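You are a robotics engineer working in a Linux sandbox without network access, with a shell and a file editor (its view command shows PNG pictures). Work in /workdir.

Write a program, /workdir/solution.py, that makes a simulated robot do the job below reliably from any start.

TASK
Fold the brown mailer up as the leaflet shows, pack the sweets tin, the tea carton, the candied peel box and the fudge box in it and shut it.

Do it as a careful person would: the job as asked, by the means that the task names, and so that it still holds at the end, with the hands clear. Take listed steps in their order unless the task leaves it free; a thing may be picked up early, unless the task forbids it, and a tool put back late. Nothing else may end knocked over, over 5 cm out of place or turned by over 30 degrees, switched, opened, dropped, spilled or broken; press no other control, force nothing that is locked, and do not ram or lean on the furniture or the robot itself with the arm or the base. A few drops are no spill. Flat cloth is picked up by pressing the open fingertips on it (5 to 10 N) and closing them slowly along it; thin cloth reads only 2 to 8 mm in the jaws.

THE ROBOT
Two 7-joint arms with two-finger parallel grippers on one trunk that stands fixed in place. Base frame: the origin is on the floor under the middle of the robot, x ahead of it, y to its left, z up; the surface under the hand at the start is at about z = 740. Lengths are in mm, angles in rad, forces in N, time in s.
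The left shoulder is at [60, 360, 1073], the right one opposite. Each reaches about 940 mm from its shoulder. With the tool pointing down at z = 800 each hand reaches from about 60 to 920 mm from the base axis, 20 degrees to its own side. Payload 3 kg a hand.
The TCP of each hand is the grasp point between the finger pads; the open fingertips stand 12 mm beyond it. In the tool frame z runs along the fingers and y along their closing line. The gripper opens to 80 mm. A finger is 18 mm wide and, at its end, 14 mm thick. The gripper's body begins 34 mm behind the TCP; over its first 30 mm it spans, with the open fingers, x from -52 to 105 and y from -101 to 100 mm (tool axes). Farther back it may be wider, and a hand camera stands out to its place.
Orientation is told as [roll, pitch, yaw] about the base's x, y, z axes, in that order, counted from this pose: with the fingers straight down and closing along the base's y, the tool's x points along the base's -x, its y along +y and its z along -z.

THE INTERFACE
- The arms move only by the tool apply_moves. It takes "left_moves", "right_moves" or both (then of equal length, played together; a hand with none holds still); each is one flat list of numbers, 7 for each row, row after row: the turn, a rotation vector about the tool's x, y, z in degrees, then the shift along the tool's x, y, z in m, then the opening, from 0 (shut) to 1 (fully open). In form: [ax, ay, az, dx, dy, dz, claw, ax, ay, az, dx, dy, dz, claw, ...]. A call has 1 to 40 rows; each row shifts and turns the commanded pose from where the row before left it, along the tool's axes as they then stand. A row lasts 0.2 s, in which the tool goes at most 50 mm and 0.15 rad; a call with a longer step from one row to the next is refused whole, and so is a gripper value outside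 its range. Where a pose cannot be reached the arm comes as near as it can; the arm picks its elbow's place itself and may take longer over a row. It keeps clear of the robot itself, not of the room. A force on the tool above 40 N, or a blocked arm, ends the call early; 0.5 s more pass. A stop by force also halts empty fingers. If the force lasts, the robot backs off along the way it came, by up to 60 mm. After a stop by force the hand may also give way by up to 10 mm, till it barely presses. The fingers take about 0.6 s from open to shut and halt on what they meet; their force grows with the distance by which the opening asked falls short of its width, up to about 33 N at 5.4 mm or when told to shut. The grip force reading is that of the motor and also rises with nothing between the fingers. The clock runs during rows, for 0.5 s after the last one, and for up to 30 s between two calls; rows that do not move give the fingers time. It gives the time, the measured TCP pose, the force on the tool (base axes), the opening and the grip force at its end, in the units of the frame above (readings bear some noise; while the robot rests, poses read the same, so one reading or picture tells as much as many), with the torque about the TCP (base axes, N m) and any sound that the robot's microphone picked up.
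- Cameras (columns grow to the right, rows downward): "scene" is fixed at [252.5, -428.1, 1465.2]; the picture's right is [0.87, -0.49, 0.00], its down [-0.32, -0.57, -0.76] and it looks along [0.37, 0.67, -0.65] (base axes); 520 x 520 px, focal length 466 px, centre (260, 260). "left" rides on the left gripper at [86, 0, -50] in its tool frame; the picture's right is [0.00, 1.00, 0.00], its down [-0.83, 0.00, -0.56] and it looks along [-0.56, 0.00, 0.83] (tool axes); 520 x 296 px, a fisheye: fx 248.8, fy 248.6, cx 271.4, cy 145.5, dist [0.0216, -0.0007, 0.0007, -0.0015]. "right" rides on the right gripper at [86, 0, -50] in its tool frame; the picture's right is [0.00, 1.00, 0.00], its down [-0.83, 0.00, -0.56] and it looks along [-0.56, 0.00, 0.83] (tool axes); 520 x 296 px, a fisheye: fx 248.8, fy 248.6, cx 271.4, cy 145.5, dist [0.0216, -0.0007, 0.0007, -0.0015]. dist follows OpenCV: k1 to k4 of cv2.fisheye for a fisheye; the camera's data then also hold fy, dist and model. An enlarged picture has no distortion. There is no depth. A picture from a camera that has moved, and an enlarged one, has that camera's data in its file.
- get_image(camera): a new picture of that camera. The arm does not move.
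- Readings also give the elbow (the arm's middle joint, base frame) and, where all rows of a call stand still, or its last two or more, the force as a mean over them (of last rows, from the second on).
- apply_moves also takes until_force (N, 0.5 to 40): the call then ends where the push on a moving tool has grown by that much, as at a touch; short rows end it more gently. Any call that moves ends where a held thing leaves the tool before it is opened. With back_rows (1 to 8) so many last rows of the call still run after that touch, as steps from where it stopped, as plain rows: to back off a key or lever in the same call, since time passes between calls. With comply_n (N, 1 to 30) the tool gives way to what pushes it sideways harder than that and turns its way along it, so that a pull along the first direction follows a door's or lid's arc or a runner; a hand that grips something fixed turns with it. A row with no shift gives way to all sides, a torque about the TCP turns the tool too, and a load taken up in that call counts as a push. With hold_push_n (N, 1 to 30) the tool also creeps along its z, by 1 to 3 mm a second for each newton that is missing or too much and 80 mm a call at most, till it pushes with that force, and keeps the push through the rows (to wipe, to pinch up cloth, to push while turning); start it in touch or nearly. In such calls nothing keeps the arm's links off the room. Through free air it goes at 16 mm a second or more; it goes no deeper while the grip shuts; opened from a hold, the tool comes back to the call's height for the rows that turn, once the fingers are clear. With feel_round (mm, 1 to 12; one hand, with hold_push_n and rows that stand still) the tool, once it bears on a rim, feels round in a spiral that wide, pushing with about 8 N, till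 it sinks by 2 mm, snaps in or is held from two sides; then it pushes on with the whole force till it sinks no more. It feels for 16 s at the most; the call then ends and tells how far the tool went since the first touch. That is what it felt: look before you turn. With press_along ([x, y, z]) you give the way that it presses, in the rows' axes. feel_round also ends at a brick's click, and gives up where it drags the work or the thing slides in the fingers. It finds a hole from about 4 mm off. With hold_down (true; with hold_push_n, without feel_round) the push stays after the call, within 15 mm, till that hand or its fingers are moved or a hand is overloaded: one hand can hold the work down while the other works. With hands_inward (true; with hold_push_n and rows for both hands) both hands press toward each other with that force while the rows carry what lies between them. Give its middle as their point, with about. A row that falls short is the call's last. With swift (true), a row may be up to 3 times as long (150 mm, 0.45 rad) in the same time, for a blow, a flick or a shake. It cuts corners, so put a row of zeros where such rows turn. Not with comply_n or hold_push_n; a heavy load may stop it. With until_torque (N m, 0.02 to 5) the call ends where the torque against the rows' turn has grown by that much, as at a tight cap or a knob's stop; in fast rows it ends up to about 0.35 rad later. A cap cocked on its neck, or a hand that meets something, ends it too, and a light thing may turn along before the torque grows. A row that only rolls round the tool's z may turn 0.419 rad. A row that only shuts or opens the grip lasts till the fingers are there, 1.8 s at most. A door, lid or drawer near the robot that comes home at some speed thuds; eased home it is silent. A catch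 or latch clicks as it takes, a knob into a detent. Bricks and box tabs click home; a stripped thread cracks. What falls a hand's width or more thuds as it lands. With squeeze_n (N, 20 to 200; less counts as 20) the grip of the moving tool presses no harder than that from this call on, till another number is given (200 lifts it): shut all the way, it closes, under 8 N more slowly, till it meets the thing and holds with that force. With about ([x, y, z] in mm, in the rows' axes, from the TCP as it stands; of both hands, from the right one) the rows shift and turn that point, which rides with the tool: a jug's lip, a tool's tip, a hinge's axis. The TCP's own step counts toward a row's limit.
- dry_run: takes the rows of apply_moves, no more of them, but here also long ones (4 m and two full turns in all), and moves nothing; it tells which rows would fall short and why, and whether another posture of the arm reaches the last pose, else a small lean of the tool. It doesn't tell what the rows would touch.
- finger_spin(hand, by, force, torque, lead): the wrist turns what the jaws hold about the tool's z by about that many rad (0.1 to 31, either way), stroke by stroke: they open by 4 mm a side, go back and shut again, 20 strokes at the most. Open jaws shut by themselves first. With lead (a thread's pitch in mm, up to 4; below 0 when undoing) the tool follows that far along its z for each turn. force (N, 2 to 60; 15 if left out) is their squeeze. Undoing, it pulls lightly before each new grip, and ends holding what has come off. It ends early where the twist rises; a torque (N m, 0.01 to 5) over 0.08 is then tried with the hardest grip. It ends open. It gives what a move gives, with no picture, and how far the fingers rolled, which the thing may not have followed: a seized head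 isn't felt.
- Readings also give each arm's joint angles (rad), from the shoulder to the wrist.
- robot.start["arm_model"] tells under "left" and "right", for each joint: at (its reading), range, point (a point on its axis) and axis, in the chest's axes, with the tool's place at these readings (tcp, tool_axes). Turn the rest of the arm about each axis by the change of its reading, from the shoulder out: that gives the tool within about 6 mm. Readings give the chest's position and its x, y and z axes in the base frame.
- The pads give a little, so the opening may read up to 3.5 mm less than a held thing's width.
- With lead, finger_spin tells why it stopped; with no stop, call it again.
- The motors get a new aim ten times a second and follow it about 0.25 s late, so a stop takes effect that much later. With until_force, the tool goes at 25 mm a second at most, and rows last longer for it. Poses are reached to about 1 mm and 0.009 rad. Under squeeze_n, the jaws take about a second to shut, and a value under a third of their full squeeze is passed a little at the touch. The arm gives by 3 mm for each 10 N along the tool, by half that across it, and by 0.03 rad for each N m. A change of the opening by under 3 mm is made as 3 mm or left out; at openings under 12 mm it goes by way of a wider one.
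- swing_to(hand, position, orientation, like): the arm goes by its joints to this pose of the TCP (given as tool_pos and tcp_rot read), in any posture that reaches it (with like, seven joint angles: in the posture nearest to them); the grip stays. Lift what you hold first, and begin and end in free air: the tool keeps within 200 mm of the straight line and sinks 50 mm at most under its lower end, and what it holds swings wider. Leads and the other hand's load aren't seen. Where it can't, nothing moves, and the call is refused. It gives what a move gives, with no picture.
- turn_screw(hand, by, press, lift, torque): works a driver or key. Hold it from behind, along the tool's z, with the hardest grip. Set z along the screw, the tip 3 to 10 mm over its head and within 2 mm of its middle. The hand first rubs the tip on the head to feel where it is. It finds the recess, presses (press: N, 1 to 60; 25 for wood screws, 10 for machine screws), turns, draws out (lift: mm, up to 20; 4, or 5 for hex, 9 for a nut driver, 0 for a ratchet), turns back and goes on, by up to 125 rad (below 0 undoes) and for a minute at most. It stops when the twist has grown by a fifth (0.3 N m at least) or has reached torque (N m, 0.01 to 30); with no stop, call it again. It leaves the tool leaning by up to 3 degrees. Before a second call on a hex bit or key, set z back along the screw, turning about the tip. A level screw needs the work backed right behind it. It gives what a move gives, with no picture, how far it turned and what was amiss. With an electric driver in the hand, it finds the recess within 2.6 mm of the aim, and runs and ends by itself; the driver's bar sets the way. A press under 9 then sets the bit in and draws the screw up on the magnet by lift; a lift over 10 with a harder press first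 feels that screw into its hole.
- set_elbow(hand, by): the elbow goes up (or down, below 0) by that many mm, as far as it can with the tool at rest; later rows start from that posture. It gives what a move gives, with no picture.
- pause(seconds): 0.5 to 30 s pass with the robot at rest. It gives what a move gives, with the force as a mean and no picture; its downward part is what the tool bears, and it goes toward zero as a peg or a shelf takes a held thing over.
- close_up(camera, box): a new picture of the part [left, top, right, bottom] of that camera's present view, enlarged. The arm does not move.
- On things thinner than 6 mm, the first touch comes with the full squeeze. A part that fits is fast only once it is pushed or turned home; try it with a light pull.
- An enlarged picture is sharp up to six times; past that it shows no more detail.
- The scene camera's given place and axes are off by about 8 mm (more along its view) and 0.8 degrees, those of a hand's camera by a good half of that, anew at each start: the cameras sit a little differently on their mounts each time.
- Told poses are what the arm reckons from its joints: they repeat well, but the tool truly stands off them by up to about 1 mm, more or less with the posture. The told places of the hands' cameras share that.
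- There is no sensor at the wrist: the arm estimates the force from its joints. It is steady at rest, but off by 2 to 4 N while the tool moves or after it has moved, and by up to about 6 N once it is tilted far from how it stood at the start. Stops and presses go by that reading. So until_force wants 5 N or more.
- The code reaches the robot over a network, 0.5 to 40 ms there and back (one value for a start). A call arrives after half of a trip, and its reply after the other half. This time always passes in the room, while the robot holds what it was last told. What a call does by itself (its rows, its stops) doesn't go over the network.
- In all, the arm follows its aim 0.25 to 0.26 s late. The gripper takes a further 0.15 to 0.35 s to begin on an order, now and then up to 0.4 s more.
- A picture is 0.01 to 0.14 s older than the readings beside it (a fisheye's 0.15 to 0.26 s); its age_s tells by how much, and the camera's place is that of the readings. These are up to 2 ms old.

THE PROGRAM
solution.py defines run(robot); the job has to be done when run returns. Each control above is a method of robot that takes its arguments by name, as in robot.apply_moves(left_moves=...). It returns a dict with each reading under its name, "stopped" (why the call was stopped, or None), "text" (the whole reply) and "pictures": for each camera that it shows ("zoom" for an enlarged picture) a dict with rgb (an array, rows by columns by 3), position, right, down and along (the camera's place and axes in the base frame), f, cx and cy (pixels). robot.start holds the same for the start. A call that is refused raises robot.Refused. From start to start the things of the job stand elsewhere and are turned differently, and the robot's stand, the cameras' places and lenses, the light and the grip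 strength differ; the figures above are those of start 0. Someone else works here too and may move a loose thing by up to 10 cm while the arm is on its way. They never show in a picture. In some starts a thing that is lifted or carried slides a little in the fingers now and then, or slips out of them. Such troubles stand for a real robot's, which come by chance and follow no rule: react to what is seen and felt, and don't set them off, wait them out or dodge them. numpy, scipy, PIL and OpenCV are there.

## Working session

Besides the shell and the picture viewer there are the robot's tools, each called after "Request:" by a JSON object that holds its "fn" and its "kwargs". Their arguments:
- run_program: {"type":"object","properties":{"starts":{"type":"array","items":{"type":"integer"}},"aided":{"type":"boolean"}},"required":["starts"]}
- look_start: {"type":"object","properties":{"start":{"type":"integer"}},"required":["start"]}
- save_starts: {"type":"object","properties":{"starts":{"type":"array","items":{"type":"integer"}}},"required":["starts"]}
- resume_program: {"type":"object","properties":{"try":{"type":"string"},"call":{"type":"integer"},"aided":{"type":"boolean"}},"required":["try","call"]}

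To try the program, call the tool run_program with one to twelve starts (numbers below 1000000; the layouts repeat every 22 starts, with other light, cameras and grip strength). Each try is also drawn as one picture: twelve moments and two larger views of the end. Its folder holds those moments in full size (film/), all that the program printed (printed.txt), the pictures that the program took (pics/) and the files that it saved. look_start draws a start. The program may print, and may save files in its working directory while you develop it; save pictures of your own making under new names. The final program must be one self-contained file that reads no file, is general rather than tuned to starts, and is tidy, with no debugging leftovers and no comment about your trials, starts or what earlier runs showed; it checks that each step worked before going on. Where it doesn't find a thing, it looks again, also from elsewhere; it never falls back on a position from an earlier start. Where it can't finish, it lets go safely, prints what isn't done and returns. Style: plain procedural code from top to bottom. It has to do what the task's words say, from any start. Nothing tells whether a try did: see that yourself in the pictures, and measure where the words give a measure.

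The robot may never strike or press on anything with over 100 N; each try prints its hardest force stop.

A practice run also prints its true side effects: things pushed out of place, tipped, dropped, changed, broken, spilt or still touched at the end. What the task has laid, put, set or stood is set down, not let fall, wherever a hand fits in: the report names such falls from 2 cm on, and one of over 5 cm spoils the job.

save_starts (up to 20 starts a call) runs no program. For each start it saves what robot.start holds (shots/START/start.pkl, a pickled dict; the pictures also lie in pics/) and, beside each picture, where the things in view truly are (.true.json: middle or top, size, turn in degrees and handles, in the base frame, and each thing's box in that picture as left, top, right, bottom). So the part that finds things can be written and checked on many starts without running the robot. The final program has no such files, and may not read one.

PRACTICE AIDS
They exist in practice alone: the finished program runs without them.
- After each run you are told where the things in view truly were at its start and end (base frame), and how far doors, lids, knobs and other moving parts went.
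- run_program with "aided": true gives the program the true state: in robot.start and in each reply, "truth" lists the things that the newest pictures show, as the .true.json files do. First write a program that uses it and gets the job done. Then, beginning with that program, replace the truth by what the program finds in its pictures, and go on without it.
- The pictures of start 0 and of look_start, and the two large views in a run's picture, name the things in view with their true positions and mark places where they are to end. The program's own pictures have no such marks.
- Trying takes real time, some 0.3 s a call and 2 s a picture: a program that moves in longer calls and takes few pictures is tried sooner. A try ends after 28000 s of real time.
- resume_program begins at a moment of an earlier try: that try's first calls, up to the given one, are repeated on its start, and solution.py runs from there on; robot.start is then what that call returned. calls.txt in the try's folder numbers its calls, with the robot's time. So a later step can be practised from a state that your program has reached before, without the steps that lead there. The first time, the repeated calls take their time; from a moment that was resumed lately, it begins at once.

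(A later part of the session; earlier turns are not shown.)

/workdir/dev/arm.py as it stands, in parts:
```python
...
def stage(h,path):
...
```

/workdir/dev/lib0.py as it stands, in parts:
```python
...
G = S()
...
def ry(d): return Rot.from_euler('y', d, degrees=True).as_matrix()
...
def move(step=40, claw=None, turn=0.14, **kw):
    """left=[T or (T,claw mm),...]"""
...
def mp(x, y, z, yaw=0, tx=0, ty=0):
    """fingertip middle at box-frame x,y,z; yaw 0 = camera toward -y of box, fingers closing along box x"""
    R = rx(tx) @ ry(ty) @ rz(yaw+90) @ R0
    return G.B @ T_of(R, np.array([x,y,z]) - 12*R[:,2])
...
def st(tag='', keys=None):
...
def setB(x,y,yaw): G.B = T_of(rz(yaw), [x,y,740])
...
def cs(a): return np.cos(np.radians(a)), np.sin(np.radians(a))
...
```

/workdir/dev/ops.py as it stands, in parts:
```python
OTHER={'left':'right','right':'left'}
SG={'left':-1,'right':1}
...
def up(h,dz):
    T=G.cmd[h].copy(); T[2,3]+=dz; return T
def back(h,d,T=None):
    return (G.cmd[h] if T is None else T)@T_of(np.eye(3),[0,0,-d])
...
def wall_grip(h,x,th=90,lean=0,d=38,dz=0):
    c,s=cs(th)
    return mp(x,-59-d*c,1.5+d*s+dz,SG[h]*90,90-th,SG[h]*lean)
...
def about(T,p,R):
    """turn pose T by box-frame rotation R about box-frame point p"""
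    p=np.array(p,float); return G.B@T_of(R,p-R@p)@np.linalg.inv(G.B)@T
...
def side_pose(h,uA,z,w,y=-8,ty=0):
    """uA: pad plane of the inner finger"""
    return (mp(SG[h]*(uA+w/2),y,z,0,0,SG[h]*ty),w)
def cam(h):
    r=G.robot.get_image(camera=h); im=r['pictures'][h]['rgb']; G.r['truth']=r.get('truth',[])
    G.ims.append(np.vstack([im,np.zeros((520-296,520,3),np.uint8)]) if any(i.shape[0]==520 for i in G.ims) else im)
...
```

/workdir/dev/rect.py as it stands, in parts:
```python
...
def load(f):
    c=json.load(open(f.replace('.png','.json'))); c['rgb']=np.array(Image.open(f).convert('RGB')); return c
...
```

View /workdir/runs/003_start1/leaf.png

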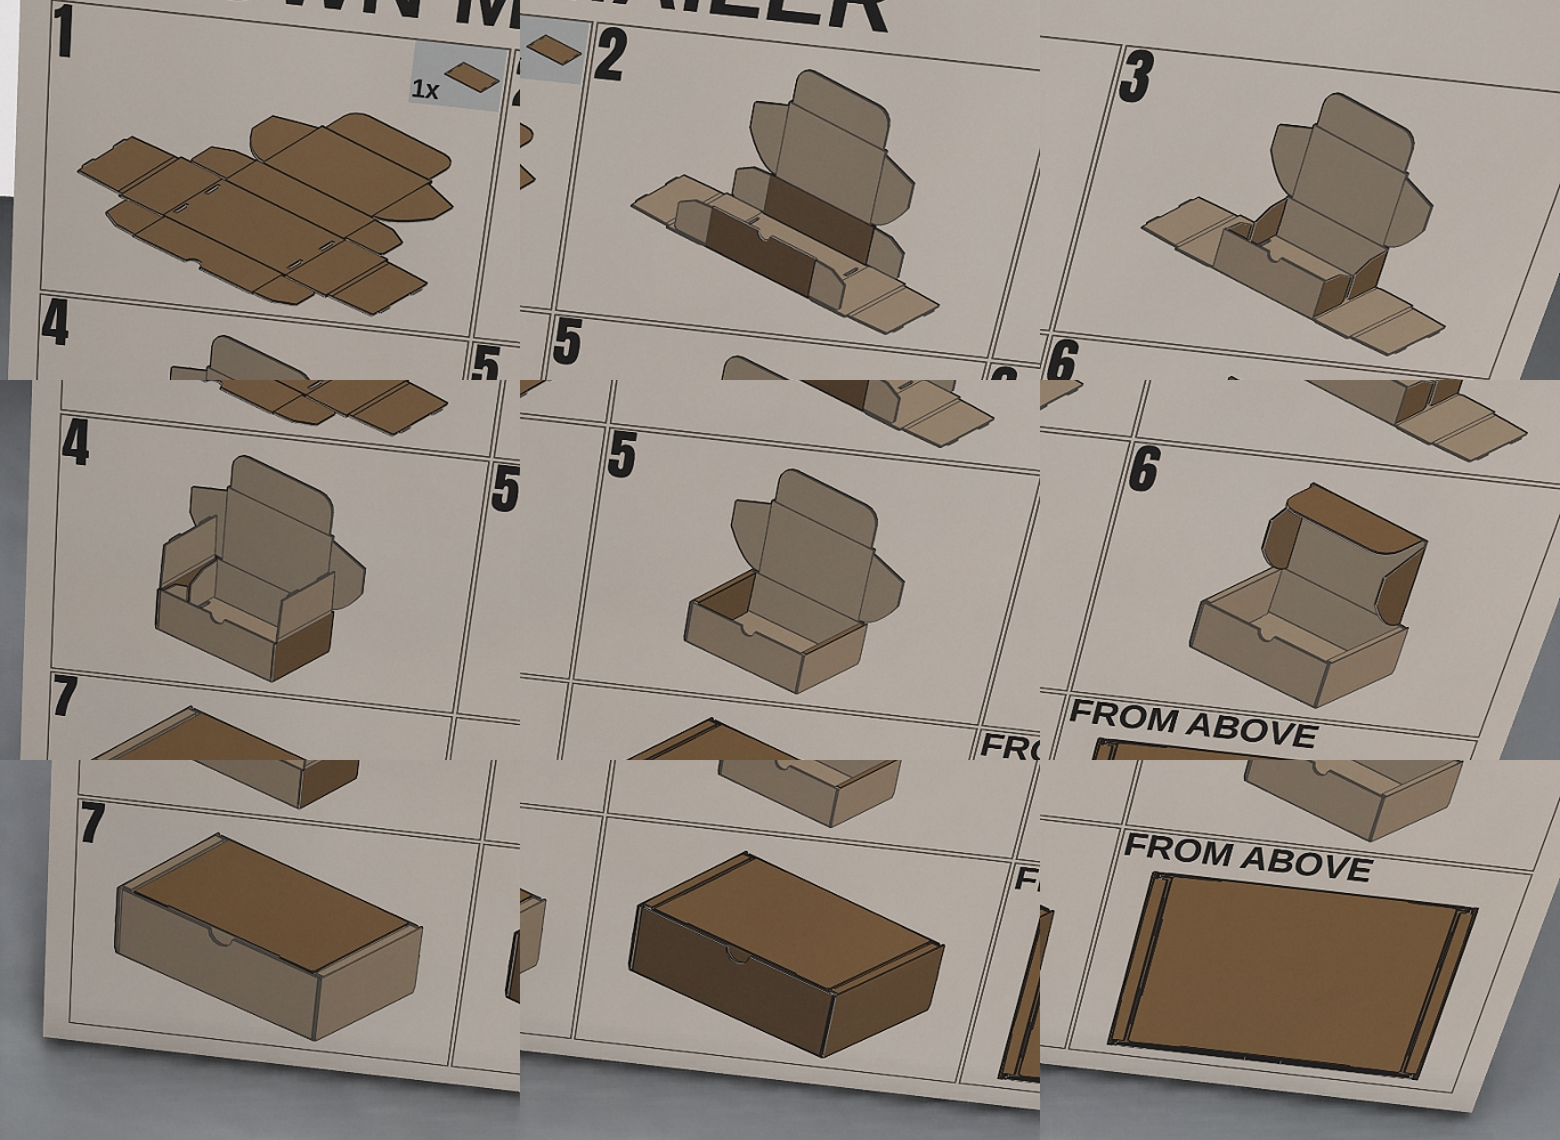

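```bash
cd /workdir; ls runs/054_start4 runs/054_start4/film; cat runs/054_start4/printed.txt | tail -30; cat runs/030*/printed.txt | tail -20; cat dev/g2.py; cat dev/rect.py; cat dev/mk.sh
```

```text
runs/054_start4:
calls.txt
film
film.png
log.txt
pics
printed.txt
sheet.png
solution.py

runs/054_start4/film:
00_87s.png
01_99s.png
02_106s.png
03_114s.png
04_117s.png
05_124s.png
06_131s.png
07_138s.png
08_148s.png
09_156s.png
10_163s.png
11_165s.png
  swing left cost 2.6 cpu 0.2 t 4.7 dq 0.04 err [-0.2  0.5  0. ] 
[fe0] t=113.9 |l [-129.4 -134.6   21.7] F[0 1 0] o79.7/0 |r [199.4   1.4   3.2] F[ 0 -3 15] o80.0/0 lfe=-1 rfe=-1 rbe=-1 bw=69 fw=78 M[ 0. -0.  2.] -89/0
[fetop] t=117.4 |l [-64.6 -74.9  22.5] F[ 0  2 -1] o80.0/0 |r [199.3   1.8   3.2] F[ 1 -1 13] o80.0/0 lfe=143 fw=75 rfe=-1 rbe=-1 bw=69 M[0. 3. 2.] -90/0
[fe rel] t=124.0 |l [-126.5  -84.4   90. ] F[ 1  1 -2] o79.7/0 |r [199.3   1.8   3.2] F[ 1 -1 13] o80.0/0 lfe=82 rfe=-1 rbe=-1 bw=69 fw=74 M[0. 2. 2.] -89/0
  swing left cost 0.2 cpu 0.1 t 3.2 dq 0.07 err [ 0.   0.3 -0.2] 
[hold2] t=129.8 |l [-199.8    0.7    2.8] F[-2 -1 12] o80.0/0 |r [199.2   1.8   3.2] F[ 0  0 13] o80.0/0 rfe=-1 rbe=-1 lfe=82 lbe=75 bw=69 fw=74 M[0. 2. 2.] -89/0
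  swing right cost 0.0 cpu 0.4 t 1.9 dq 0.01 err [0.1 0.1 0.5] 
[be0] t=135.5 |l [-199.8    0.6    2.8] F[-2 -2 13] o79.7/0 |r [104.9  53.7  35.8] F[ 0  0 -1] o80.0/0 rbe=-1 bw=69 lfe=82 fw=74 M[0. 2. 2.] -89/0
[be40] t=138.4 |l [-199.7    0.6    2.8] F[-2 -1 13] o80.0/0 |r [99.3  3.7 44.4] F[ 1  1 -3] o80.0/0 rbe=42 rfe=-1 lbe=75 bw=84 fw=74 M[0. 1. 2.] -90/0
[betop] t=142.1 |l [-199.7    0.7    2.8] F[-1 -2 13] o79.7/0 |r [24.3 11.4 48.3] F[ 0  0 -2] o80.0/0 rbe=130 bw=70 fw=74 l=0 lbe=75 lfe=82 M[0. 1. 2.] -90/0
[be rel] t=148.5 |l [-199.7    0.7    2.8] F[-2 -1 11] o79.7/0 |r [105.6 -13.6 102.2] F[ 0  0 -3] o80.0/0 rfe=-1 rbe=75 lbe=75 lfe=82 bw=70 fw=74 M[0. 1. 2.] -90/0
  swing right cost 0.1 cpu 0.3 t 2.4 dq 0.03 err [ 0.2 -0.5 -0.6] 
[fe0] t=152.2 |l [-199.7    0.7    2.8] F[-1 -2 13] o79.7/0 |r [ 129.1 -134.8   21.8] F[ 0 -1 -1] o80.0/0 rfe=-1 lbe=75 lfe=82 fw=74 bw=70 M[0. 1. 2.] -90/0
[fetop] t=155.7 |l [-199.7    0.9    2.8] F[-1  0 13] o79.7/0 |r [ 64.6 -75.6  22. ] F[ 0  1 -1] o80.0/0 rfe=143 fw=75 lfe=82 lbe=75 rbe=75 bw=70 M[0. 3. 2.] -89/0
[fe rel] t=163.1 |l [-199.7    0.9    2.8] F[-2 -1 13] o79.7/0 |r [125.5 -83.8  89.9] F[-2 -1  0] o80.0/0 rfe=82 lfe=82 lbe=75 fw=75 bw=70 M[0. 3. 2.] -89/0
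[end] t=165.2 |l [-199.7    1.     2.8] F[-2  0 13] o79.7/0 |r [199.9 -59.  200.1] F[-2 -1  0] o80.0/0 lfe=82 lbe=75 rfe=82 fw=75 bw=69 M[0. 3. 2.] -89/0
[a] t=82.5 |l [-84.7  -8.1  28.5] F[ 2 -1  4] o30.4/0 |r [ 39.1 -60.3  43.7] F[-2  0  5] o2.8/30 liw=59 low=90 lwt=99 lfe=93 fw=90 rfe=-1 lbe=0 rwt=1 M[ 0.1 -1.   2. ] -94/0
[b] t=83.9 |l [-91.   -7.8  31.5] F[-7  0 10] o11.3/30 |r [ 39.6 -60.6  43.6] F[0 1 3] o2.8/30 liw=111 low=90 lwt=69 lfe=90 fw=89 rfe=-1 lbe=0 rwt=1 M[ 1.1 -0.9  1. ] -94/0
[8] t=85.2 |l [-88.2  -7.4  31.4] F[-2 -2  8] o10.3/30 |r [ 40.  -60.4  43.5] F[2 0 6] o2.8/31 liw=120 low=90 lwt=60 lfe=90 fw=89 rfe=-1 lbe=0 rwt=1 M[ 1.1 -0.9  2. ] -94/0
[0] t=86.2 |l [-89.6  -7.4  30.8] F[-2 -1  7] o9.0/30 |r [ 39.8 -60.2  43.4] F[0 0 5] o2.8/30 liw=110 low=90 lwt=70 lfe=90 fw=90 rfe=-1 lbe=0 rwt=1 M[ 1.1 -0.9  1. ] -94/0
[-5] t=87.1 |l [-90.2  -7.4  30.4] F[-1  1  3] o9.7/30 |r [ 39.8 -60.1  43.4] F[ 2 -1  8] o2.8/30 liw=105 low=90 lwt=75 lfe=90 fw=90 rfe=-1 lbe=0 rwt=1 M[ 1.1 -0.9  1. ] -94/0
   NOTE ['heard: click, click']
[-10] t=88.1 |l [-91.   -7.5  30.2] F[-3 -1  4] o11.0/30 |r [ 39.7 -60.2  43.4] F[1 0 6] o2.8/30 liw=100 low=90 lwt=81 lfe=90 fw=90 rfe=-1 lbe=0 rwt=1 M[ 0.1 -1.   1. ] -94/0
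[-14] t=89.1 |l [-91.3  -7.5  30. ] F[-2 -2  5] o12.4/30 |r [ 39.8 -60.   43.4] F[0 0 6] o2.8/30 liw=97 low=90 lwt=83 lfe=90 fw=90 rfe=-1 lbe=0 rwt=1 M[ 1.1 -0.9  1. ] -94/0
[open] t=91.5 |l [-91.2  -7.6  30.3] F[-1  1  0] o29.9/0 |r [ 39.1 -60.3  43.5] F[2 0 6] o2.8/30 liw=98 low=90 lwt=82 lfe=90 fw=90 rfe=-1 lbe=0 rwt=1 M[ 0.1 -1.   2. ] -94/0
[away] t=93.2 |l [-88.3  -8.8  90. ] F[-1  0  0] o29.9/0 |r [ 39.2 -60.4  43.5] F[ 1 -1  6] o2.8/30 lwt=82 fw=90 liw=98 low=90 lfe=90 rfe=-1 rwt=1 lbe=0 M[ 0.1 -1.   2. ] -94/0
import sys; sys.path.insert(0,'dev')
from geo import *
from scipy.optimize import minimize
RACK=int(sys.argv[1]); FE=int(sys.argv[2])
def pose(v,al,bw):
    yaw,lean,side,w,rho,z=v
    R=ori(yaw,0,0,lean)@rot('x',side)
    T=hinge((0,59),(1,0,0),bw)@hinge((90,0),(0,-1,0),al)
    C=(T@[90+rho,59+z-1.5,0,1])[:3]; n=-T[:3,2]
    d=R[:,1]*np.sign(R[:2,1]@[1,1])
    ext=9*abs(n@R[:,0])+7*abs(n@R[:,1])+max(0,n@R[:,2])*8
    f=C+n*ext; f[2]=z
    return R,f-d*(w/2+7),w,('+' if d@R[:,1]>0 else '-')
ST={}
def ev(v,al,show=False):
    worst=[]
    for bw in ((78,) if al<0 else (80,92) if al<50 else (78,86)):
        if (al,bw) not in ST: ST[al,bw]=panels({'fw':79,'bw':bw,'rbe':max(al,0),'rfe':FE})
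        pts=ST[al,bw]
        R,p,w,s=pose(v,al,bw); D=dists(R,p,w,{k:pts[k] for k in('fw','l','tf','rlw','rbe','rfe')})
        D={k:x for k,x in D.items() if not(k[0] in(('tip'+s,'fin'+s) if w>8 else ('tip+','tip-','fin+','fin-')) and k[1]=='rbe')}
        C=corners(R,p,w); D['low','floor']=C[:,2].min()-3+5
        D['x','rack']=np.maximum(232-C[:,0],C[:,2]-RACK).min()+3
        o=sorted(D,key=D.get); worst+=[D[k] for k in o[:4]]
        if show: print('   ',bw,p.round(),[(k,round(D[k])) for k in o[:4]])
    return np.array(worst)
lo=np.array([0,0,-20,0,36,12]); hi=np.array([110,35,20,80,47,40])
v=np.array([75,22,0,80,45,28.])
for al in (-8,0,20,40,60,80,100,120):
    v0=v.copy()
    def f(u):
        v=np.clip(lo+u*(hi-lo),lo,hi); f.v=v
        return np.log(np.exp(-ev(v,al)/2).sum())*2+20*np.abs(u-np.clip(u,0,1)).sum()+6*(((v-v0)/(hi-lo))**2).sum()
    u0=(v-lo)/(hi-lo)
    r=minimize(f,u0,method='Nelder-Mead',options=dict(maxfev=300,initial_simplex=np.vstack([u0,u0+0.25*np.diag(np.where(u0>.5,-1,1))]))); f(r.x); v=f.v
    print(al,v.round()); ev(v,al,True)
import numpy as np, cv2, json
from PIL import Image
def load(f):
    c=json.load(open(f.replace('.png','.json'))); c['rgb']=np.array(Image.open(f).convert('RGB')); return c
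def project(c,P):
    d=P-np.array(c['position']); x=d@np.array(c['right']); y=d@np.array(c['down']); z=d@np.array(c['along'])
    if c.get('model')=='fisheye':
        r=np.hypot(x,y)+1e-9; th=np.arctan2(r,z); k=c['dist']; td=th*(1+k[0]*th**2+k[1]*th**4+k[2]*th**6+k[3]*th**8)
        return c['f']*td*x/r+c['cx'], c['fy']*td*y/r+c['cy']
    return c['f']*x/z+c['cx'], c['f']*y/z+c['cy']
def rectify(c,cx,cy,yaw,xr,yr,s,z=743):
    a=np.radians(yaw); X,Y=np.meshgrid(np.arange(xr[0],xr[1],1/s),np.arange(yr[1],yr[0],-1/s))
    P=np.stack([cx+X*np.cos(a)-Y*np.sin(a),cy+X*np.sin(a)+Y*np.cos(a),np.full_like(X,z)],-1)
    u,v=project(c,P)
    return cv2.remap(c['rgb'],(u-0.5).astype('f4'),(v-0.5).astype('f4'),cv2.INTER_CUBIC)
def grid(im,xr,yr,s,step=20):
    im=im.copy()
    for x in range(int(np.ceil(xr[0]/step))*step,xr[1],step):
        for y in range(int(np.ceil(yr[0]/step))*step,yr[1],step):
            cv2.circle(im,(int((x-xr[0])*s),int((yr[1]-y)*s)),1,(255,0,0),-1)
        cv2.putText(im,str(x),(int((x-xr[0])*s)-10,12),0,0.4,(255,255,0))
    for y in range(int(np.ceil(yr[0]/step))*step,yr[1],step):
        cv2.putText(im,str(y),(0,int((yr[1]-y)*s)+4),0,0.4,(255,255,0))
    return im
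#!/bin/bash
cd /workdir/dev; cat "$@" > ../solution.py; python3 -m py_compile ../solution.py
```

View /workdir/runs/054_start4/sheet.png

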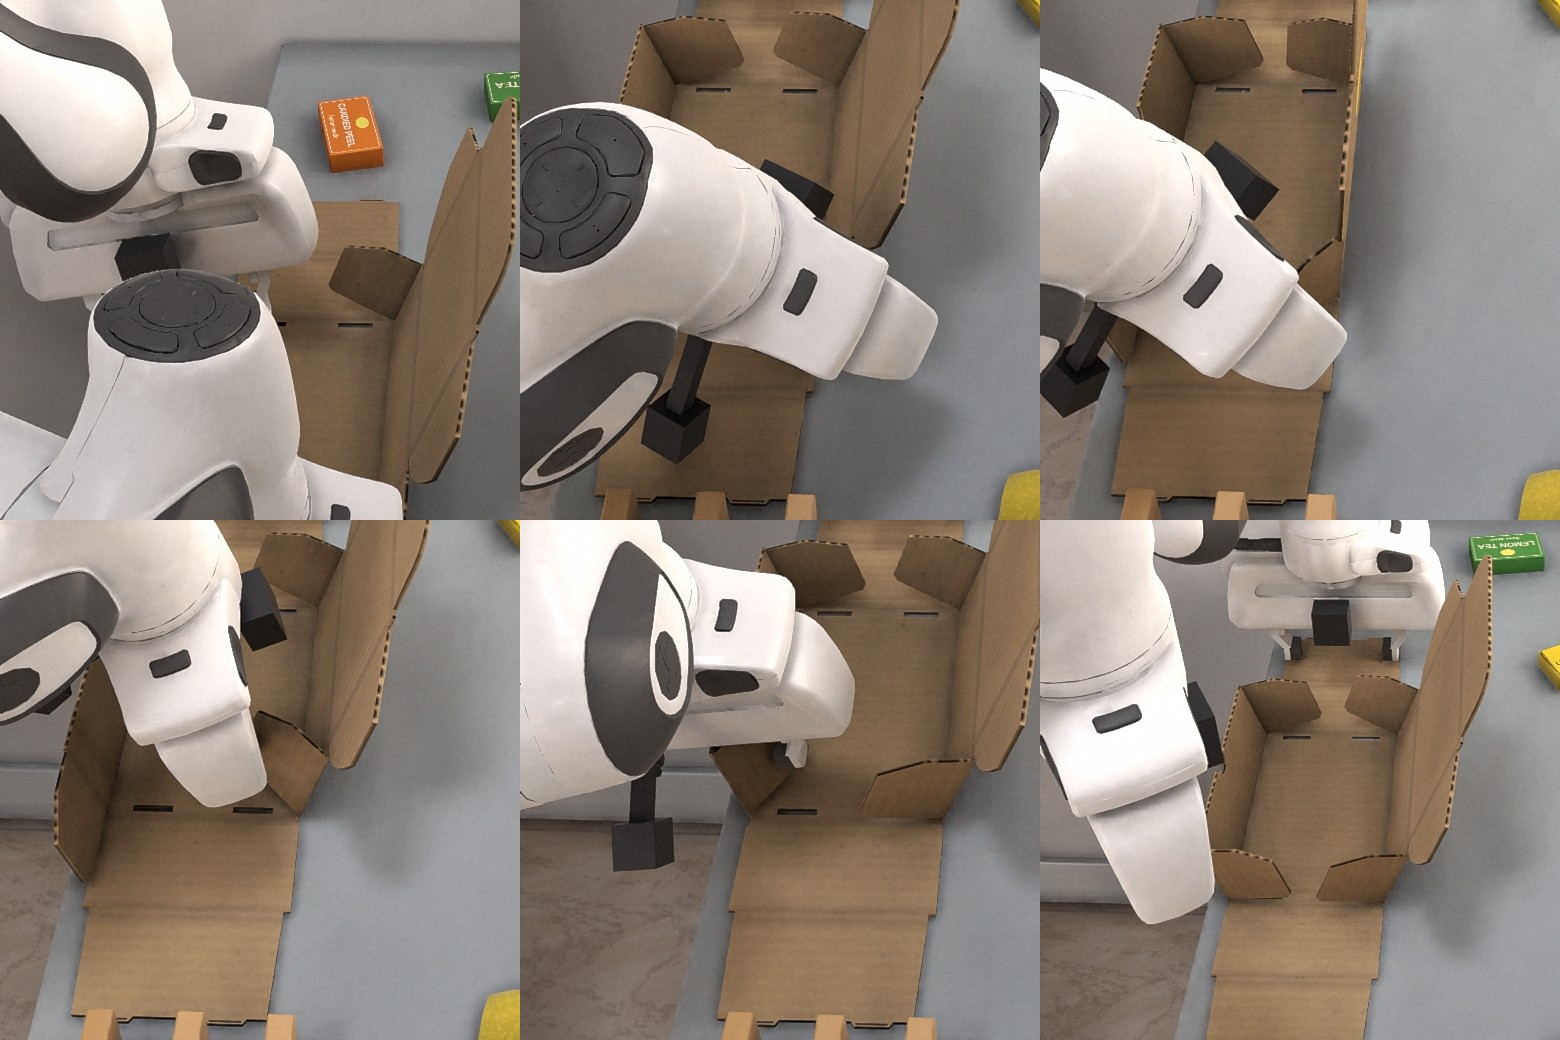

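```bash
cd /workdir; cat > dev/ops3.py <<'EOF'
def hgrip(h,th=90,dz=0): return wall_grip(h,SG[h]*40,th,25,42,dz)
def take_front(h,th=76):
    p=[back(h,70,hgrip(h,th)),hgrip(h,th),hgrip(h)]; stage(h,p)
    move(**{h:p[:2]},claw=50,step=30)
    move(**{h:[p[1]]*2},claw=0); st('grip')
def side_paths(h):
    s=SG[h]
    A=lambda u,z,w=0,**k: side_pose(h,u,z,w,**k)
    def arc(th,w=0,r=126,low=10,ty=15):
        c,sn=cs(th); u=93+r*c+1.5*sn; z=1.5+r*sn
        c2,s2=cs(ty); d=14+w/2
        return (mp(s*(u+d*c2-low*s2),-8,z-d*s2-low*c2,0,0,s*ty),w)
    def Pn(u,ty,cl=0,z=37):
        c,sn=cs(ty)
        return (mp(s*(u-9*sn),-8,z-9*c,0,0,s*ty),cl)
    return A,arc,Pn
def side_wall(h,pics=True):
    H=OTHER[h]; s=SG[h]; A,arc,Pn=side_paths(h)
    hold=hgrip(H,90,-2)
    def c(tag):
        if pics: cam(H)
        st(tag)
    rolled=about(hold,[-s*93,0,0],ry(-s*14))
    stage(h,[A(232,120),A(234,18,ty=15)]+[arc(t) for t in (16,32,50)]+[arc(70,44,ty=8),A(109,88,44),A(64,60,44),Pn(89,8),Pn(89,-14)])
    move(**{h:[A(232,120),A(232,120),A(234,18,ty=15)],H:[hold,rolled,rolled]},step=30); c('rolled')
    move(**{h:[A(224,20,ty=15),arc(16)],H:[rolled,hold]},step=5); c('engaged')
    move(**{h:[arc(t) for t in (24,32,40)]},step=12); st('40')
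    move(**{h:[arc(50,10),arc(60,25),arc(70,44,ty=8),arc(80,44,low=25,ty=0)]},step=12); c('80')
    move(**{h:[A(109,88,44)]},step=12); c('raised')
    move(**{h:[A(98,84,44),A(89,78,44)]},step=5); c('over1')
    move(**{h:[A(80,70,44),A(72,66,44)]},step=5); c('over2')
    move(**{h:[A(64,60,44),A(62,42,44)]},step=6); c('down')
    move(**{h:[A(67.5,27,44)]},step=6); c('down2')
    move(**{h:[Pn(84,-10,30)]*2}); st('a')
    move(**{h:[Pn(88,-10,0)]*4}); c('b')
    for ty in (8,0,-5,-10,-14):
        move(**{h:[Pn(89.5,ty)]*2}); c(f'{ty}')
    move(**{h:[Pn(89.5,-14,30)]*3}); st('open')
    move(**{h:[Pn(89.5,-5,30),A(89.5-15,90,30)]},step=20); c('away')
EOF
cat > dev/f4.py <<'EOF'
def main(robot):
    setB(501,137,-89.3)
    G.cmd['left']=up('left',-8)
    take_front('right')
    move(left=up('left',120),step=30)
    side_wall('left')
EOF
sed -i 's/def sheet(name=.sheet.png., n=3)/def sheet(name="sheet.png", n=3)/' dev/lib0.py
sh dev/mk.sh lib0.py ops.py ops2.py ops3.py arm.py f4.py
```

```text
(no output)
```

Request:
{"fn": "resume_program", "kwargs": {"try": "054_start4", "call": 108, "aided": true}}

```text
start 4: the program ran to its end; ended at 191 s after 22 calls; force stops 1, the hardest at 45 N; side effects: gift box front is still touched; gift box left inner is still touched; picture: runs/055_start4/film.png
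truly, at the start (base frame, mm): brown mailer middle [512.0, 138.0, 741.0], turned -94.0 degrees; sweets tin middle [727.0, 327.0, 750.0], turned 27.0 degrees; brown mailer inside top [516.0, 138.0, 743.0], turned -94.0 degrees; tea carton middle [656.0, 502.0, 750.0], turned -172.0 degrees; candied peel box middle [506.0, 443.0, 749.0], turned -76.0 degrees; fudge box middle [786.0, 435.0, 750.0], turned 158.0 degrees; brown mailer right outer wall middle [504.0, 13.0, 741.0], turned to -0.0 degrees (shut 90.0, open 0.0); brown mailer right wall top middle [502.0, -21.0, 741.0], turned to 0.0 degrees (shut 90.0, open 0.0); brown mailer right inner wall middle [500.0, -56.0, 741.0], turned to 0.0 degrees (shut 90.0, open 0.0); brown mailer right back ear middle [594.0, 16.0, 741.0], turned to 0.0 degrees (shut 90.0, open 0.0); brown mailer right front ear middle [416.0, 28.0, 741.0], turned to -0.0 degrees (shut 90.0, open 0.0); brown mailer back wall middle [603.0, 132.0, 741.0], turned to -0.0 degrees (shut 90.0, open 0.0); holder side middle [521.0, -185.0, 766.0], turned -90.0 degrees; holder side middle [567.0, -185.0, 766.0], turned -90.0 degrees; holder side middle [475.0, -185.0, 766.0], turned -90.0 degrees; brown mailer right lid wing middle [685.0, 22.0, 741.0], turned to 0.0 degrees (shut 90.0, open 0.0)
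truly, at the end (base frame, mm): brown mailer middle [502.0, 137.0, 742.0], turned -89.0 degrees; sweets tin middle [727.0, 327.0, 750.0], turned 27.0 degrees; brown mailer inside top [506.0, 137.0, 743.0], turned -89.0 degrees; tea carton middle [656.0, 502.0, 750.0], turned -172.0 degrees; candied peel box middle [506.0, 443.0, 749.0], turned -76.0 degrees; fudge box middle [786.0, 435.0, 750.0], turned 158.0 degrees; brown mailer left wall top middle [501.0, 230.0, 808.0], turned to 26.1 degrees (shut 90.0, open 0.0); brown mailer left inner wall middle [501.0, 202.0, 794.0], turned to 97.5 degrees (shut 90.0, open 0.0); brown mailer left outer wall middle [501.0, 231.0, 773.0], turned to 88.8 degrees (shut 90.0, open 0.0); brown mailer left front ear middle [468.0, 226.0, 772.0], turned to 89.4 degrees (shut 90.0, open 0.0); brown mailer front wall middle [443.0, 136.0, 773.0], turned to 89.9 degrees (shut 90.0, open 0.0); brown mailer left back ear middle [547.0, 227.0, 779.0], turned to 89.0 degrees (shut 90.0, open 0.0); brown mailer right front ear middle [470.0, 43.0, 772.0], turned to 81.5 degrees (shut 90.0, open 0.0); brown mailer right outer wall middle [503.0, 12.0, 742.0], turned to 0.4 degrees (shut 90.0, open 0.0); brown mailer back wall middle [573.0, 137.0, 771.0], turned to 68.6 degrees (shut 90.0, open 0.0); brown mailer right back ear middle [549.0, 40.0, 779.0], turned to 74.4 degrees (shut 90.0, open 0.0)
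truly, parts that move: brown mailer right outer wall turns from 90 (shut) to 0 (open) degrees: -0 at the start, -0 to 11.5 on the way, 0.4 at the end; brown mailer right wall top turns from 90 (shut) to 0 (open) degrees: 0 at the start, -0.2 to 0 on the way, -0 at the end; brown mailer right inner wall turns from 90 (shut) to 0 (open) degrees: 0 at the start, 0 to 0.2 on the way, 0.2 at the end; brown mailer right back ear turns from 90 (shut) to 0 (open) degrees: 0 at the start, -1.1 to 130 on the way, 74.4 at the end; brown mailer right front ear turns from 90 (shut) to 0 (open) degrees: -0 at the start, -0.8 to 142.9 on the way, 81.5 at the end; brown mailer back wall turns from 90 (shut) to 0 (open) degrees: -0 at the start, -0 to 69.8 on the way, 68.6 at the end; brown mailer right lid wing turns from 90 (shut) to 0 (open) degrees: 0 at the start, 0 to 0 on the way, 0 at the end; brown mailer left back ear turns from 90 (shut) to 0 (open) degrees: 75.3 at the start, 75.2 to 100.4 on the way, 89 at the end
  swing right cost 0.1 cpu 0.2 t 3.2 dq 0.03 err [-0.1  0.7  0.5] 
[grip] t=172.0 |l [-199.7   -1.8    2.6] F[-2 -1 13] o79.7/0 |r [ 40.  -68.9  43. ] F[-1 -2 -1] o2.9/25 fw=76 rfe=82 lfe=82 lbe=75 rbe=75 bw=69 M[0. 0. 2.] -89/0
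  swing left cost 0.2 cpu 0.3 t 3.0 dq 0.05 err [0.1 0.4 0. ] 
[rolled] t=178.6 |l [-234.    -7.9   17.7] F[ 0 -1  0] o0.0/19 |r [ 51.5 -58.6  54.3] F[-1 -1 -1] o2.9/24 fw=90 rfe=82 row=12 rbe=74 bw=69 lfe=82 M[ 4. -0. 20.] -89/11
[engaged] t=180.5 |l [-227.4   -7.5   24.1] F[-3  1  0] o0.0/20 |r [ 41.  -57.8  43.7] F[ 6 -1  5] o2.9/25 liw=9 fw=90 rfe=82 lwt=9 low=8 row=0 rbe=74 bw=69 lfe=82 lbe=75 M[1. 1. 2.] -89/0
[40] t=182.2 |l [-201.9   -7.8   69.7] F[-2  2  0] o0.0/20 |r [ 40.4 -58.3  43.9] F[ 4 -1  3] o2.9/25 liw=14 fw=90 rfe=82 lwt=15 low=26 row=0 rbe=74 lfe=82 lbe=75 bw=69 M[0. 1. 1.] -89/0
[80] t=184.3 |l [-152.9   -7.5  100.9] F[-1  1  1] o44.2/0 |r [ 39.8 -58.2  43.9] F[1 1 2] o2.9/25 liw=11 fw=90 rfe=82 lwt=15 low=70 lfe=88 lbe=81 row=0 rbe=74 bw=69 M[0. 1. 1.] -89/0
[raised] t=185.4 |l [-131.    -7.6   88. ] F[0 0 1] o44.2/0 |r [ 39.8 -58.2  43.9] F[2 0 3] o2.9/25 liw=8 lwt=12 fw=90 rfe=82 low=86 lfe=89 lbe=88 row=0 rbe=74 bw=68 M[0. 1. 1.] -89/0
[over1] t=187.1 |l [-112.4   -7.5   79.1] F[-5  0  4] o43.5/0 |r [ 40.  -58.3  43.9] F[2 0 3] o2.9/25 lwt=43 fw=90 liw=12 rfe=82 low=90 lfe=90 lbe=96 row=0 rbe=74 bw=68 M[0. 1. 1.] -89/0
[over2] t=188.6 |l [-94.4  -7.2  69.7] F[-4  1  7] o43.5/0 |r [ 40.9 -58.2  43.8] F[ 5 -1  3] o2.9/26 lwt=52 liw=38 low=91 fw=90 lfe=103 rfe=82 lbe=100 rbe=74 bw=69 M[1. 1. 1.] -90/0
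[down] t=190.3 |l [-81.6  -5.8  50.5] F[ 3 -2 20] o45.1/1 |r [ 40.8 -58.   43.8] F[4 0 3] o2.9/25 lwt=26 liw=98 low=90 lfe=90 fw=90 lbe=92 rfe=82 bw=68 rbe=74 M[1. 1. 1.] -90/0
STOPPED stopped in row 3 (left hand): the force on the tool passed its limit at 45 N (the readings are from after the stop); the commanded pose is now the measured one ['stops so far: 1, the hardest at 45 N', 'stopped in row 3 (left hand): the force on the tool passed its limit at 45 N (the readings are from after the stop); the commanded pose is now the measured one']
[fail] t=191.5 |l [-80.3  -4.7  49.4] F[3 1 5] o45.1/1 |r [ 40.2 -57.9  43.8] F[-1  1 -2] o2.9/25 lwt=26 liw=98 low=89 lfe=89 fw=90 lbe=89 rfe=82 bw=69 rbe=74 M[0. 1. 2.] -89/0
aborted
```

View /workdir/runs/055_start4/sheet.png

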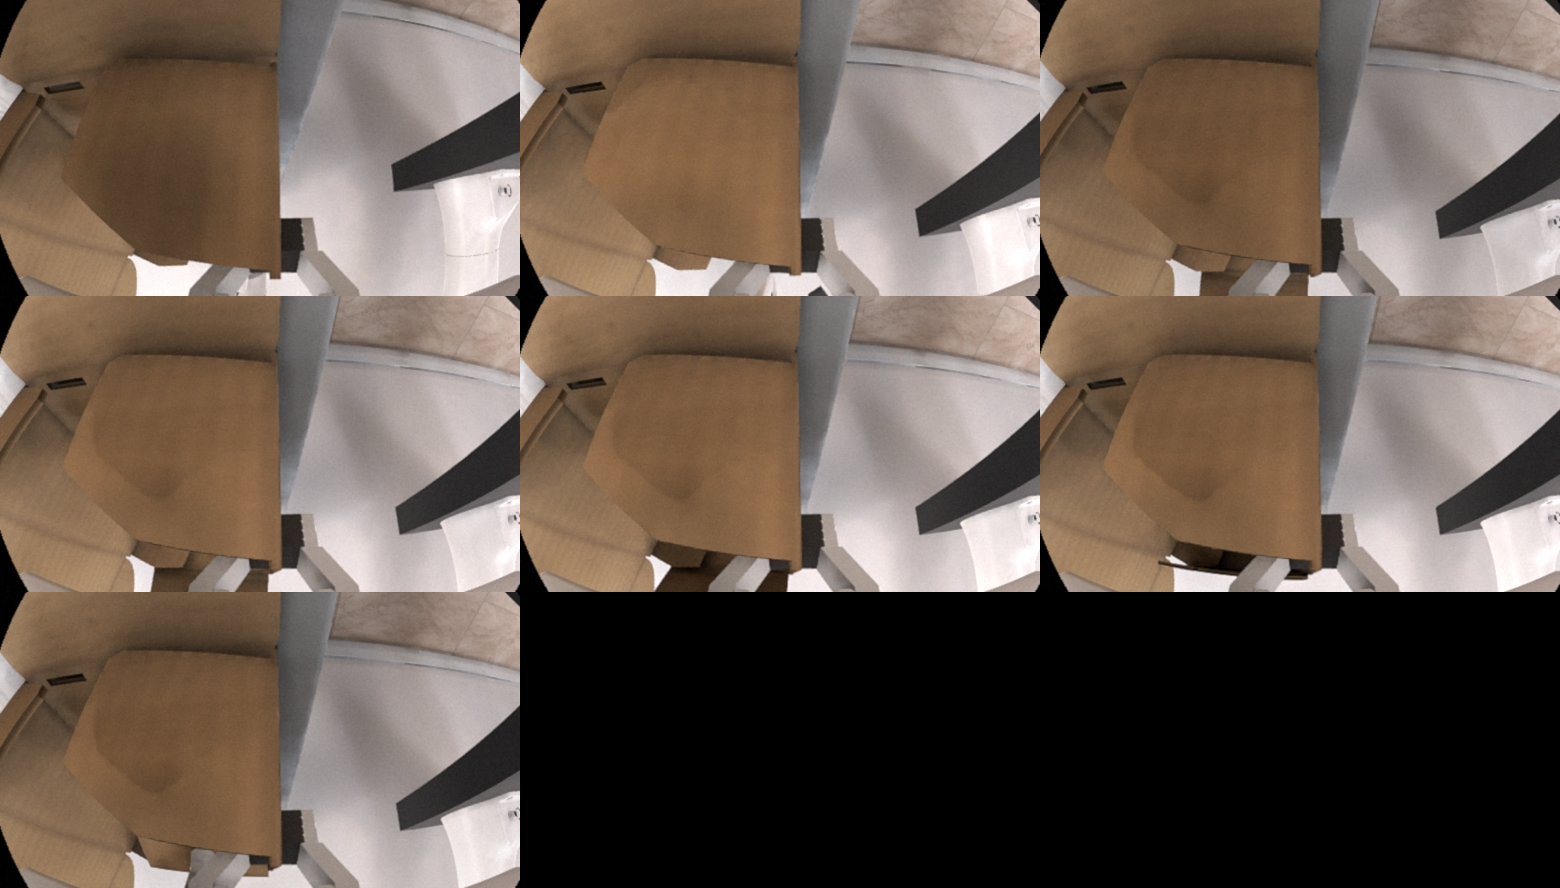

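```bash
cd /workdir; cat runs/055_start4/calls.txt | tail -24; cat runs/029*/printed.txt | cut -c1-200 | tail -20
```

```text
107 165.2 s get_image
108 165.2 s close_up
109 165.2 s get_image
110 168.4 s swing_to
111 170.3 s apply_moves
112 172.0 s apply_moves
113 173.3 s apply_moves
114 176.3 s swing_to
115 178.6 s apply_moves
116 178.6 s get_image
117 180.5 s apply_moves
118 180.5 s get_image
119 182.2 s apply_moves
120 184.3 s apply_moves
121 184.3 s get_image
122 185.4 s apply_moves
123 185.4 s get_image
124 187.1 s apply_moves
125 187.1 s get_image
126 188.6 s apply_moves
127 188.6 s get_image
128 190.3 s apply_moves
129 190.3 s get_image
130 191.5 s apply_moves
[a] t=82.5 |l [-83.2  -8.3  27. ] F[-1  1  1] o29.0/4 |r [ 39.7 -60.3  43.5] F[-1  0  5] o2.8/30 liw=60 low=90 lfe=93 lwt=99 fw=90 rfe=-1 lbe=0 rwt=1 M[ 1.1 -0.9  2. ] -94/0
[b] t=84.3 |l [-88.7  -7.4  29.4] F[-9 -1 11] o11.7/30 |r [ 41.9 -59.9  43.6] F[ 5 -1  6] o2.8/30 liw=111 low=90 lwt=69 lfe=90 fw=90 rfe=-1 lbe=0 rwt=1 M[ 3.1 -0.8  1. ] -94/0
[18,-8] t=85.2 |l [-88.3  -7.5  29.2] F[-7  0  8] o10.6/26 |r [ 41.9 -59.9  43.6] F[ 6 -1  5] o2.8/30 liw=113 low=90 lwt=67 lfe=90 fw=90 rfe=-1 lbe=0 rwt=1 M[ 3.1 -0.8  1. ] -94/0
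[15,-4] t=86.2 |l [-87.6  -7.7  29.1] F[-4  1  5] o9.4/22 |r [ 41.9 -59.9  43.6] F[ 6 -2  5] o2.8/30 liw=116 low=90 lwt=64 lfe=90 fw=90 rfe=-1 lbe=0 rwt=1 M[ 3.1 -0.8  1. ] -94/0
[12,0] t=87.1 |l [-88.5  -7.7  29.2] F[-1  0  5] o9.0/21 |r [ 40.6 -60.1  43.5] F[3 0 4] o2.8/31 liw=118 low=90 lwt=62 lfe=90 fw=90 rfe=-1 lbe=0 rwt=1 M[ 2.1 -0.9  1. ] -94/0
[10,4] t=88.1 |l [-88.3  -7.8  29.1] F[ 0 -2  5] o9.4/22 |r [ 40.3 -60.   43.5] F[ 2 -1  7] o2.8/30 liw=119 low=90 lfe=90 lwt=61 fw=90 rfe=-1 lbe=0 rwt=1 M[ 1.1 -0.9  2. ] -94/0
[10,0] t=89.1 |l [-89.1  -8.1  28.9] F[ 0 -1  5] o9.0/21 |r [ 40.2 -60.2  43.6] F[ 1 -1  6] o2.8/30 liw=114 low=90 lfe=90 lwt=66 fw=90 rfe=-1 lbe=0 rwt=1 M[ 1.1 -0.9  1. ] -94/0
[open] t=91.1 |l [-88.9  -8.7  28.8] F[ 2 -1  0] o30.1/1 |r [ 39.9 -60.2  43.6] F[ 1 -1  7] o2.8/30 low=89 liw=96 lfe=90 lwt=68 fw=90 rfe=-1 lbe=0 rwt=1 M[ 1.1 -0.9  2. ] -94/0
[away] t=92.4 |l [-89.4  -8.6  89.9] F[0 0 1] o29.9/0 |r [ 39.7 -60.2  43.6] F[0 0 4] o2.8/31 liw=65 fw=90 lwt=52 lfe=89 rfe=-1 low=52 rwt=1 lbe=0 M[ 1.1 -0.9  2. ] -94/0
```

```bash
cd /workdir; grep -H -E "^\[(top|rel|up|slid|128)\]" runs/04[0-9]*/printed.txt runs/05[0-3]*/printed.txt | cut -c6-220; python3 - <<'EOF'
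import json,glob
f=glob.glob('/workdir/shots/4/**/*scene*.true.json',recursive=True)[0]
d=json.load(open(f))
for t in (d if isinstance(d,list) else d.get('things',d)):
    if 'mailer' in t['name']: print({k:v for k,v in t.items() if k!='box'})
EOF
```

```text
040_start5/printed.txt:[rel] t=18.4 |l [ -55.5 -141.3    6.7] F[-2 -1 -2] o0.0/16 |r [60.2 94.7 14.2] F[-2  1 -1] o80.0/0  M[0.1 2.  2. ] -87/0
040_start5/printed.txt:[top] t=26.4 |l [-55.1 -35.3  34.1] F[-1  0 -1] o0.0/17 |r [59.4 95.8  6. ] F[ 2 -5 15] o80.0/0  M[0.1 2.  1. ] -87/0
040_start5/printed.txt:[rel] t=32.8 |l [-55.1 -88.4  52. ] F[ 0 -1  0] o0.0/17 |r [59.3 95.9  6. ] F[ 0 -2 14] o80.0/0  M[0.2 3.  1. ] -87/0
040_start5/printed.txt:[up] t=34.3 |l [-55.1 -88.7 121.1] F[ 0 -2 -3] o0.0/17 |r [ 60.4  94.9 106.5] F[ 0  3 -2] o80.0/0  M[0.1 2.  2. ] -87/0
045_start5/printed.txt:[rel] t=23.7 |l [ -30.5 -136.6    5.3] F[ 0 -1  0] o0.0/16 |r [-0.4 48.3  6.5] F[ 0  4 11] o80.0/0 fw=8 row=1 M[0.6 8.  1. ] -87/0
046_start5/printed.txt:[rel] t=22.3 |l [ -30.  -144.6   69.6] F[ 0  0 -3] o0.0/16 |r [ 0.2 11.7 65.9] F[-1  1 -1] o80.0/0  M[0.1 2.  1. ] -86/0
046_start5/printed.txt:[top] t=34.8 |l [-55.6 -34.6  33.2] F[-1 -2 -1] o0.0/17 |r [58.9 90.6  6.1] F[ 1 -3 10] o80.0/0  M[-1.   0.1  1. ] -86/0
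046_start5/printed.txt:[rel] t=41.3 |l [-56.1 -87.7  51.6] F[ 0  0 -2] o0.0/17 |r [58.9 90.8  6.1] F[ 0 -2  9] o80.0/0  M[-1.   0.1  1. ] -86/0
048_start4/printed.txt:[top] t=21.0 |l [-25.7  22.2   5.9] F[-1  5  9] o80.0/0 |r [ 36.7 -28.1  30.1] F[ 1 -3  6] o0.0/19 fw=137 rfe=-4 lfe=-4 M[-0.3  4.   1. ] -93/0
048_start4/printed.txt:[rel] t=27.4 |l [-25.7  21.7   5.8] F[-1  4 11] o80.0/0 |r [ 37.7 -80.9  46.5] F[ 1  0 -1] o0.0/19 fw=79 rfe=-1 lfe=-1 M[-0.3  4.   1. ] -93/0
048_start4/printed.txt:[up] t=29.5 |l [-25.8  19.8 107. ] F[-1  0  1] o80.0/0 |r [ 38.  -81.  115.9] F[ 0  0 -1] o0.0/20 fw=79 rfe=-1 lfe=-1 M[-0.2  3.   1. ] -93/0
049_start4/printed.txt:[top] t=74.3 |l [ -20.4 -168.4  106.3] F[-1  1  1] o80.0/0 |r [200.4   0.8   3.1] F[ 1 -4 14] o80.0/0 tf=3 rfe=-1 fw=79 M[ 1. -3.  2.] -89/0
049_start4/printed.txt:[rel] t=82.1 |l [-19.8  94.4 201.9] F[0 0 1] o80.0/0 |r [200.4   0.9   3.1] F[ 1 -5 14] o80.0/0 tf=2 l=14 rfe=-1 llw=0 M[ 1. -3.  2.] -89/0
049_start4/printed.txt:[up] t=83.0 |r [200.4   0.9   3.1] F[ 1 -4 13] o80.0/0 tf=2 rfe=-1 l=14 M[ 1. -3.  2.] -89/0
050_start4/printed.txt:[128] t=75.4 |l [-29.9 -55.2 156. ] F[0 0 2] o0.0/19 |r [200.    0.6   3.2] F[ 1 -4 14] o80.0/0 tf=2 l=8 rbe=1 rfe=-1 llw=0 M[-0. -2.  2.] -89/0
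050_start4/printed.txt:[slid] t=77.3 |l [-30.9   7.2  57.5] F[ 0 -1  4] o0.0/19 |r [200.    0.7   3.2] F[ 1 -4 15] o79.7/0 l=4 bw=134 llw=0 fw=79 rfe=-1 M[-0. -2.  1.] -89/0
050_start4/printed.txt:[top] t=78.2 |l [-31.1   3.1  53.6] F[-1  2  5] o0.0/20 |r [199.9   0.7   3.2] F[ 1 -3 14] o80.0/0 l=6 bw=137 fw=79 llw=0 rbe=-2 lbe=-2 rfe=-1 M[-0. -2.  1.] -89/0
050_start4/printed.txt:[rel] t=86.0 |l [-29.8 138.  208.6] F[-1  1  0] o0.0/20 |r [199.6   0.8   3.2] F[ 2 -4 16] o79.7/0 tf=1 rfe=-1 rbe=-1 l=1 M[-0. -3.  2.] -89/0
050_start4/printed.txt:[up] t=86.9 |r [199.6   0.8   3.2] F[ 1 -2 14] o79.7/0 tf=1 rfe=-1 rbe=-1 M[-0. -3.  2.] -89/0
{'name': 'brown mailer', 'centre': [512.0, 138.0, 741.0], 'size': [186.0, 118.0, 3.0], 'yaw': -94.0, 'tilt': 0, 'foot_top_z': [740.0, 743.0]}
{'name': 'brown mailer inside', 'top': [516.0, 138.0, 743.0], 'size': [142.0, 91.0], 'yaw': -94.0}
{'name': 'brown mailer right outer wall', 'centre': [504.0, 13.0, 741.0], 'moves': 'turns', 'axis': [-1.0, 0.06, 0.0], 'pivot': [506.0, 45.0, 741.0], 'now': -0.0, 'shut_open': [90.0, 0.0]}
{'name': 'brown mailer right wall top', 'centre': [502.0, -21.0, 741.0], 'moves': 'turns', 'axis': [-1.0, 0.06, 0.0], 'pivot': [502.0, -18.0, 741.0], 'now': 0.0, 'shut_open': [90.0, 0.0]}
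{'name': 'brown mailer right inner wall', 'centre': [500.0, -56.0, 741.0], 'handles': [[499.0, -79.0, 741.0]], 'moves': 'turns', 'axis': [-1.0, 0.06, 0.0], 'pivot': [502.0, -25.0, 741.0], 'now': 0.0, 'shut_open': [90.0, 0.0]}
{'name': 'brown mailer right back ear', 'centre': [594.0, 16.0, 741.0], 'handles': [[589.0, -4.0, 741.0]], 'moves': 'turns', 'axis': [-1.0, 0.06, 0.0], 'pivot': [598.0, 43.0, 741.0], 'now': 0.0, 'shut_open': [90.0, 0.0]}
{'name': 'brown mailer right front ear', 'centre': [416.0, 28.0, 741.0], 'handles': [[419.0, 7.0, 741.0]], 'moves': 'turns', 'axis': [-1.0, 0.06, 0.0], 'pivot': [416.0, 54.0, 741.0], 'now': -0.0, 'shut_open': [90.0, 0.0]}
{'name': 'brown mailer back wall', 'centre': [603.0, 132.0, 741.0], 'moves': 'turns', 'axis': [-0.06, -1.0, 0.0], 'pivot': [571.0, 134.0, 741.0], 'now': -0.0, 'shut_open': [90.0, 0.0]}
{'name': 'brown mailer right lid wing', 'centre': [685.0, 22.0, 741.0], 'handles': [[696.0, -2.0, 741.0]], 'moves': 'turns', 'axis': [-1.0, 0.06, 0.0], 'pivot': [685.0, 45.0, 741.0], 'now': 0.0, 'shut_open': [90.0, 0.0]}
```

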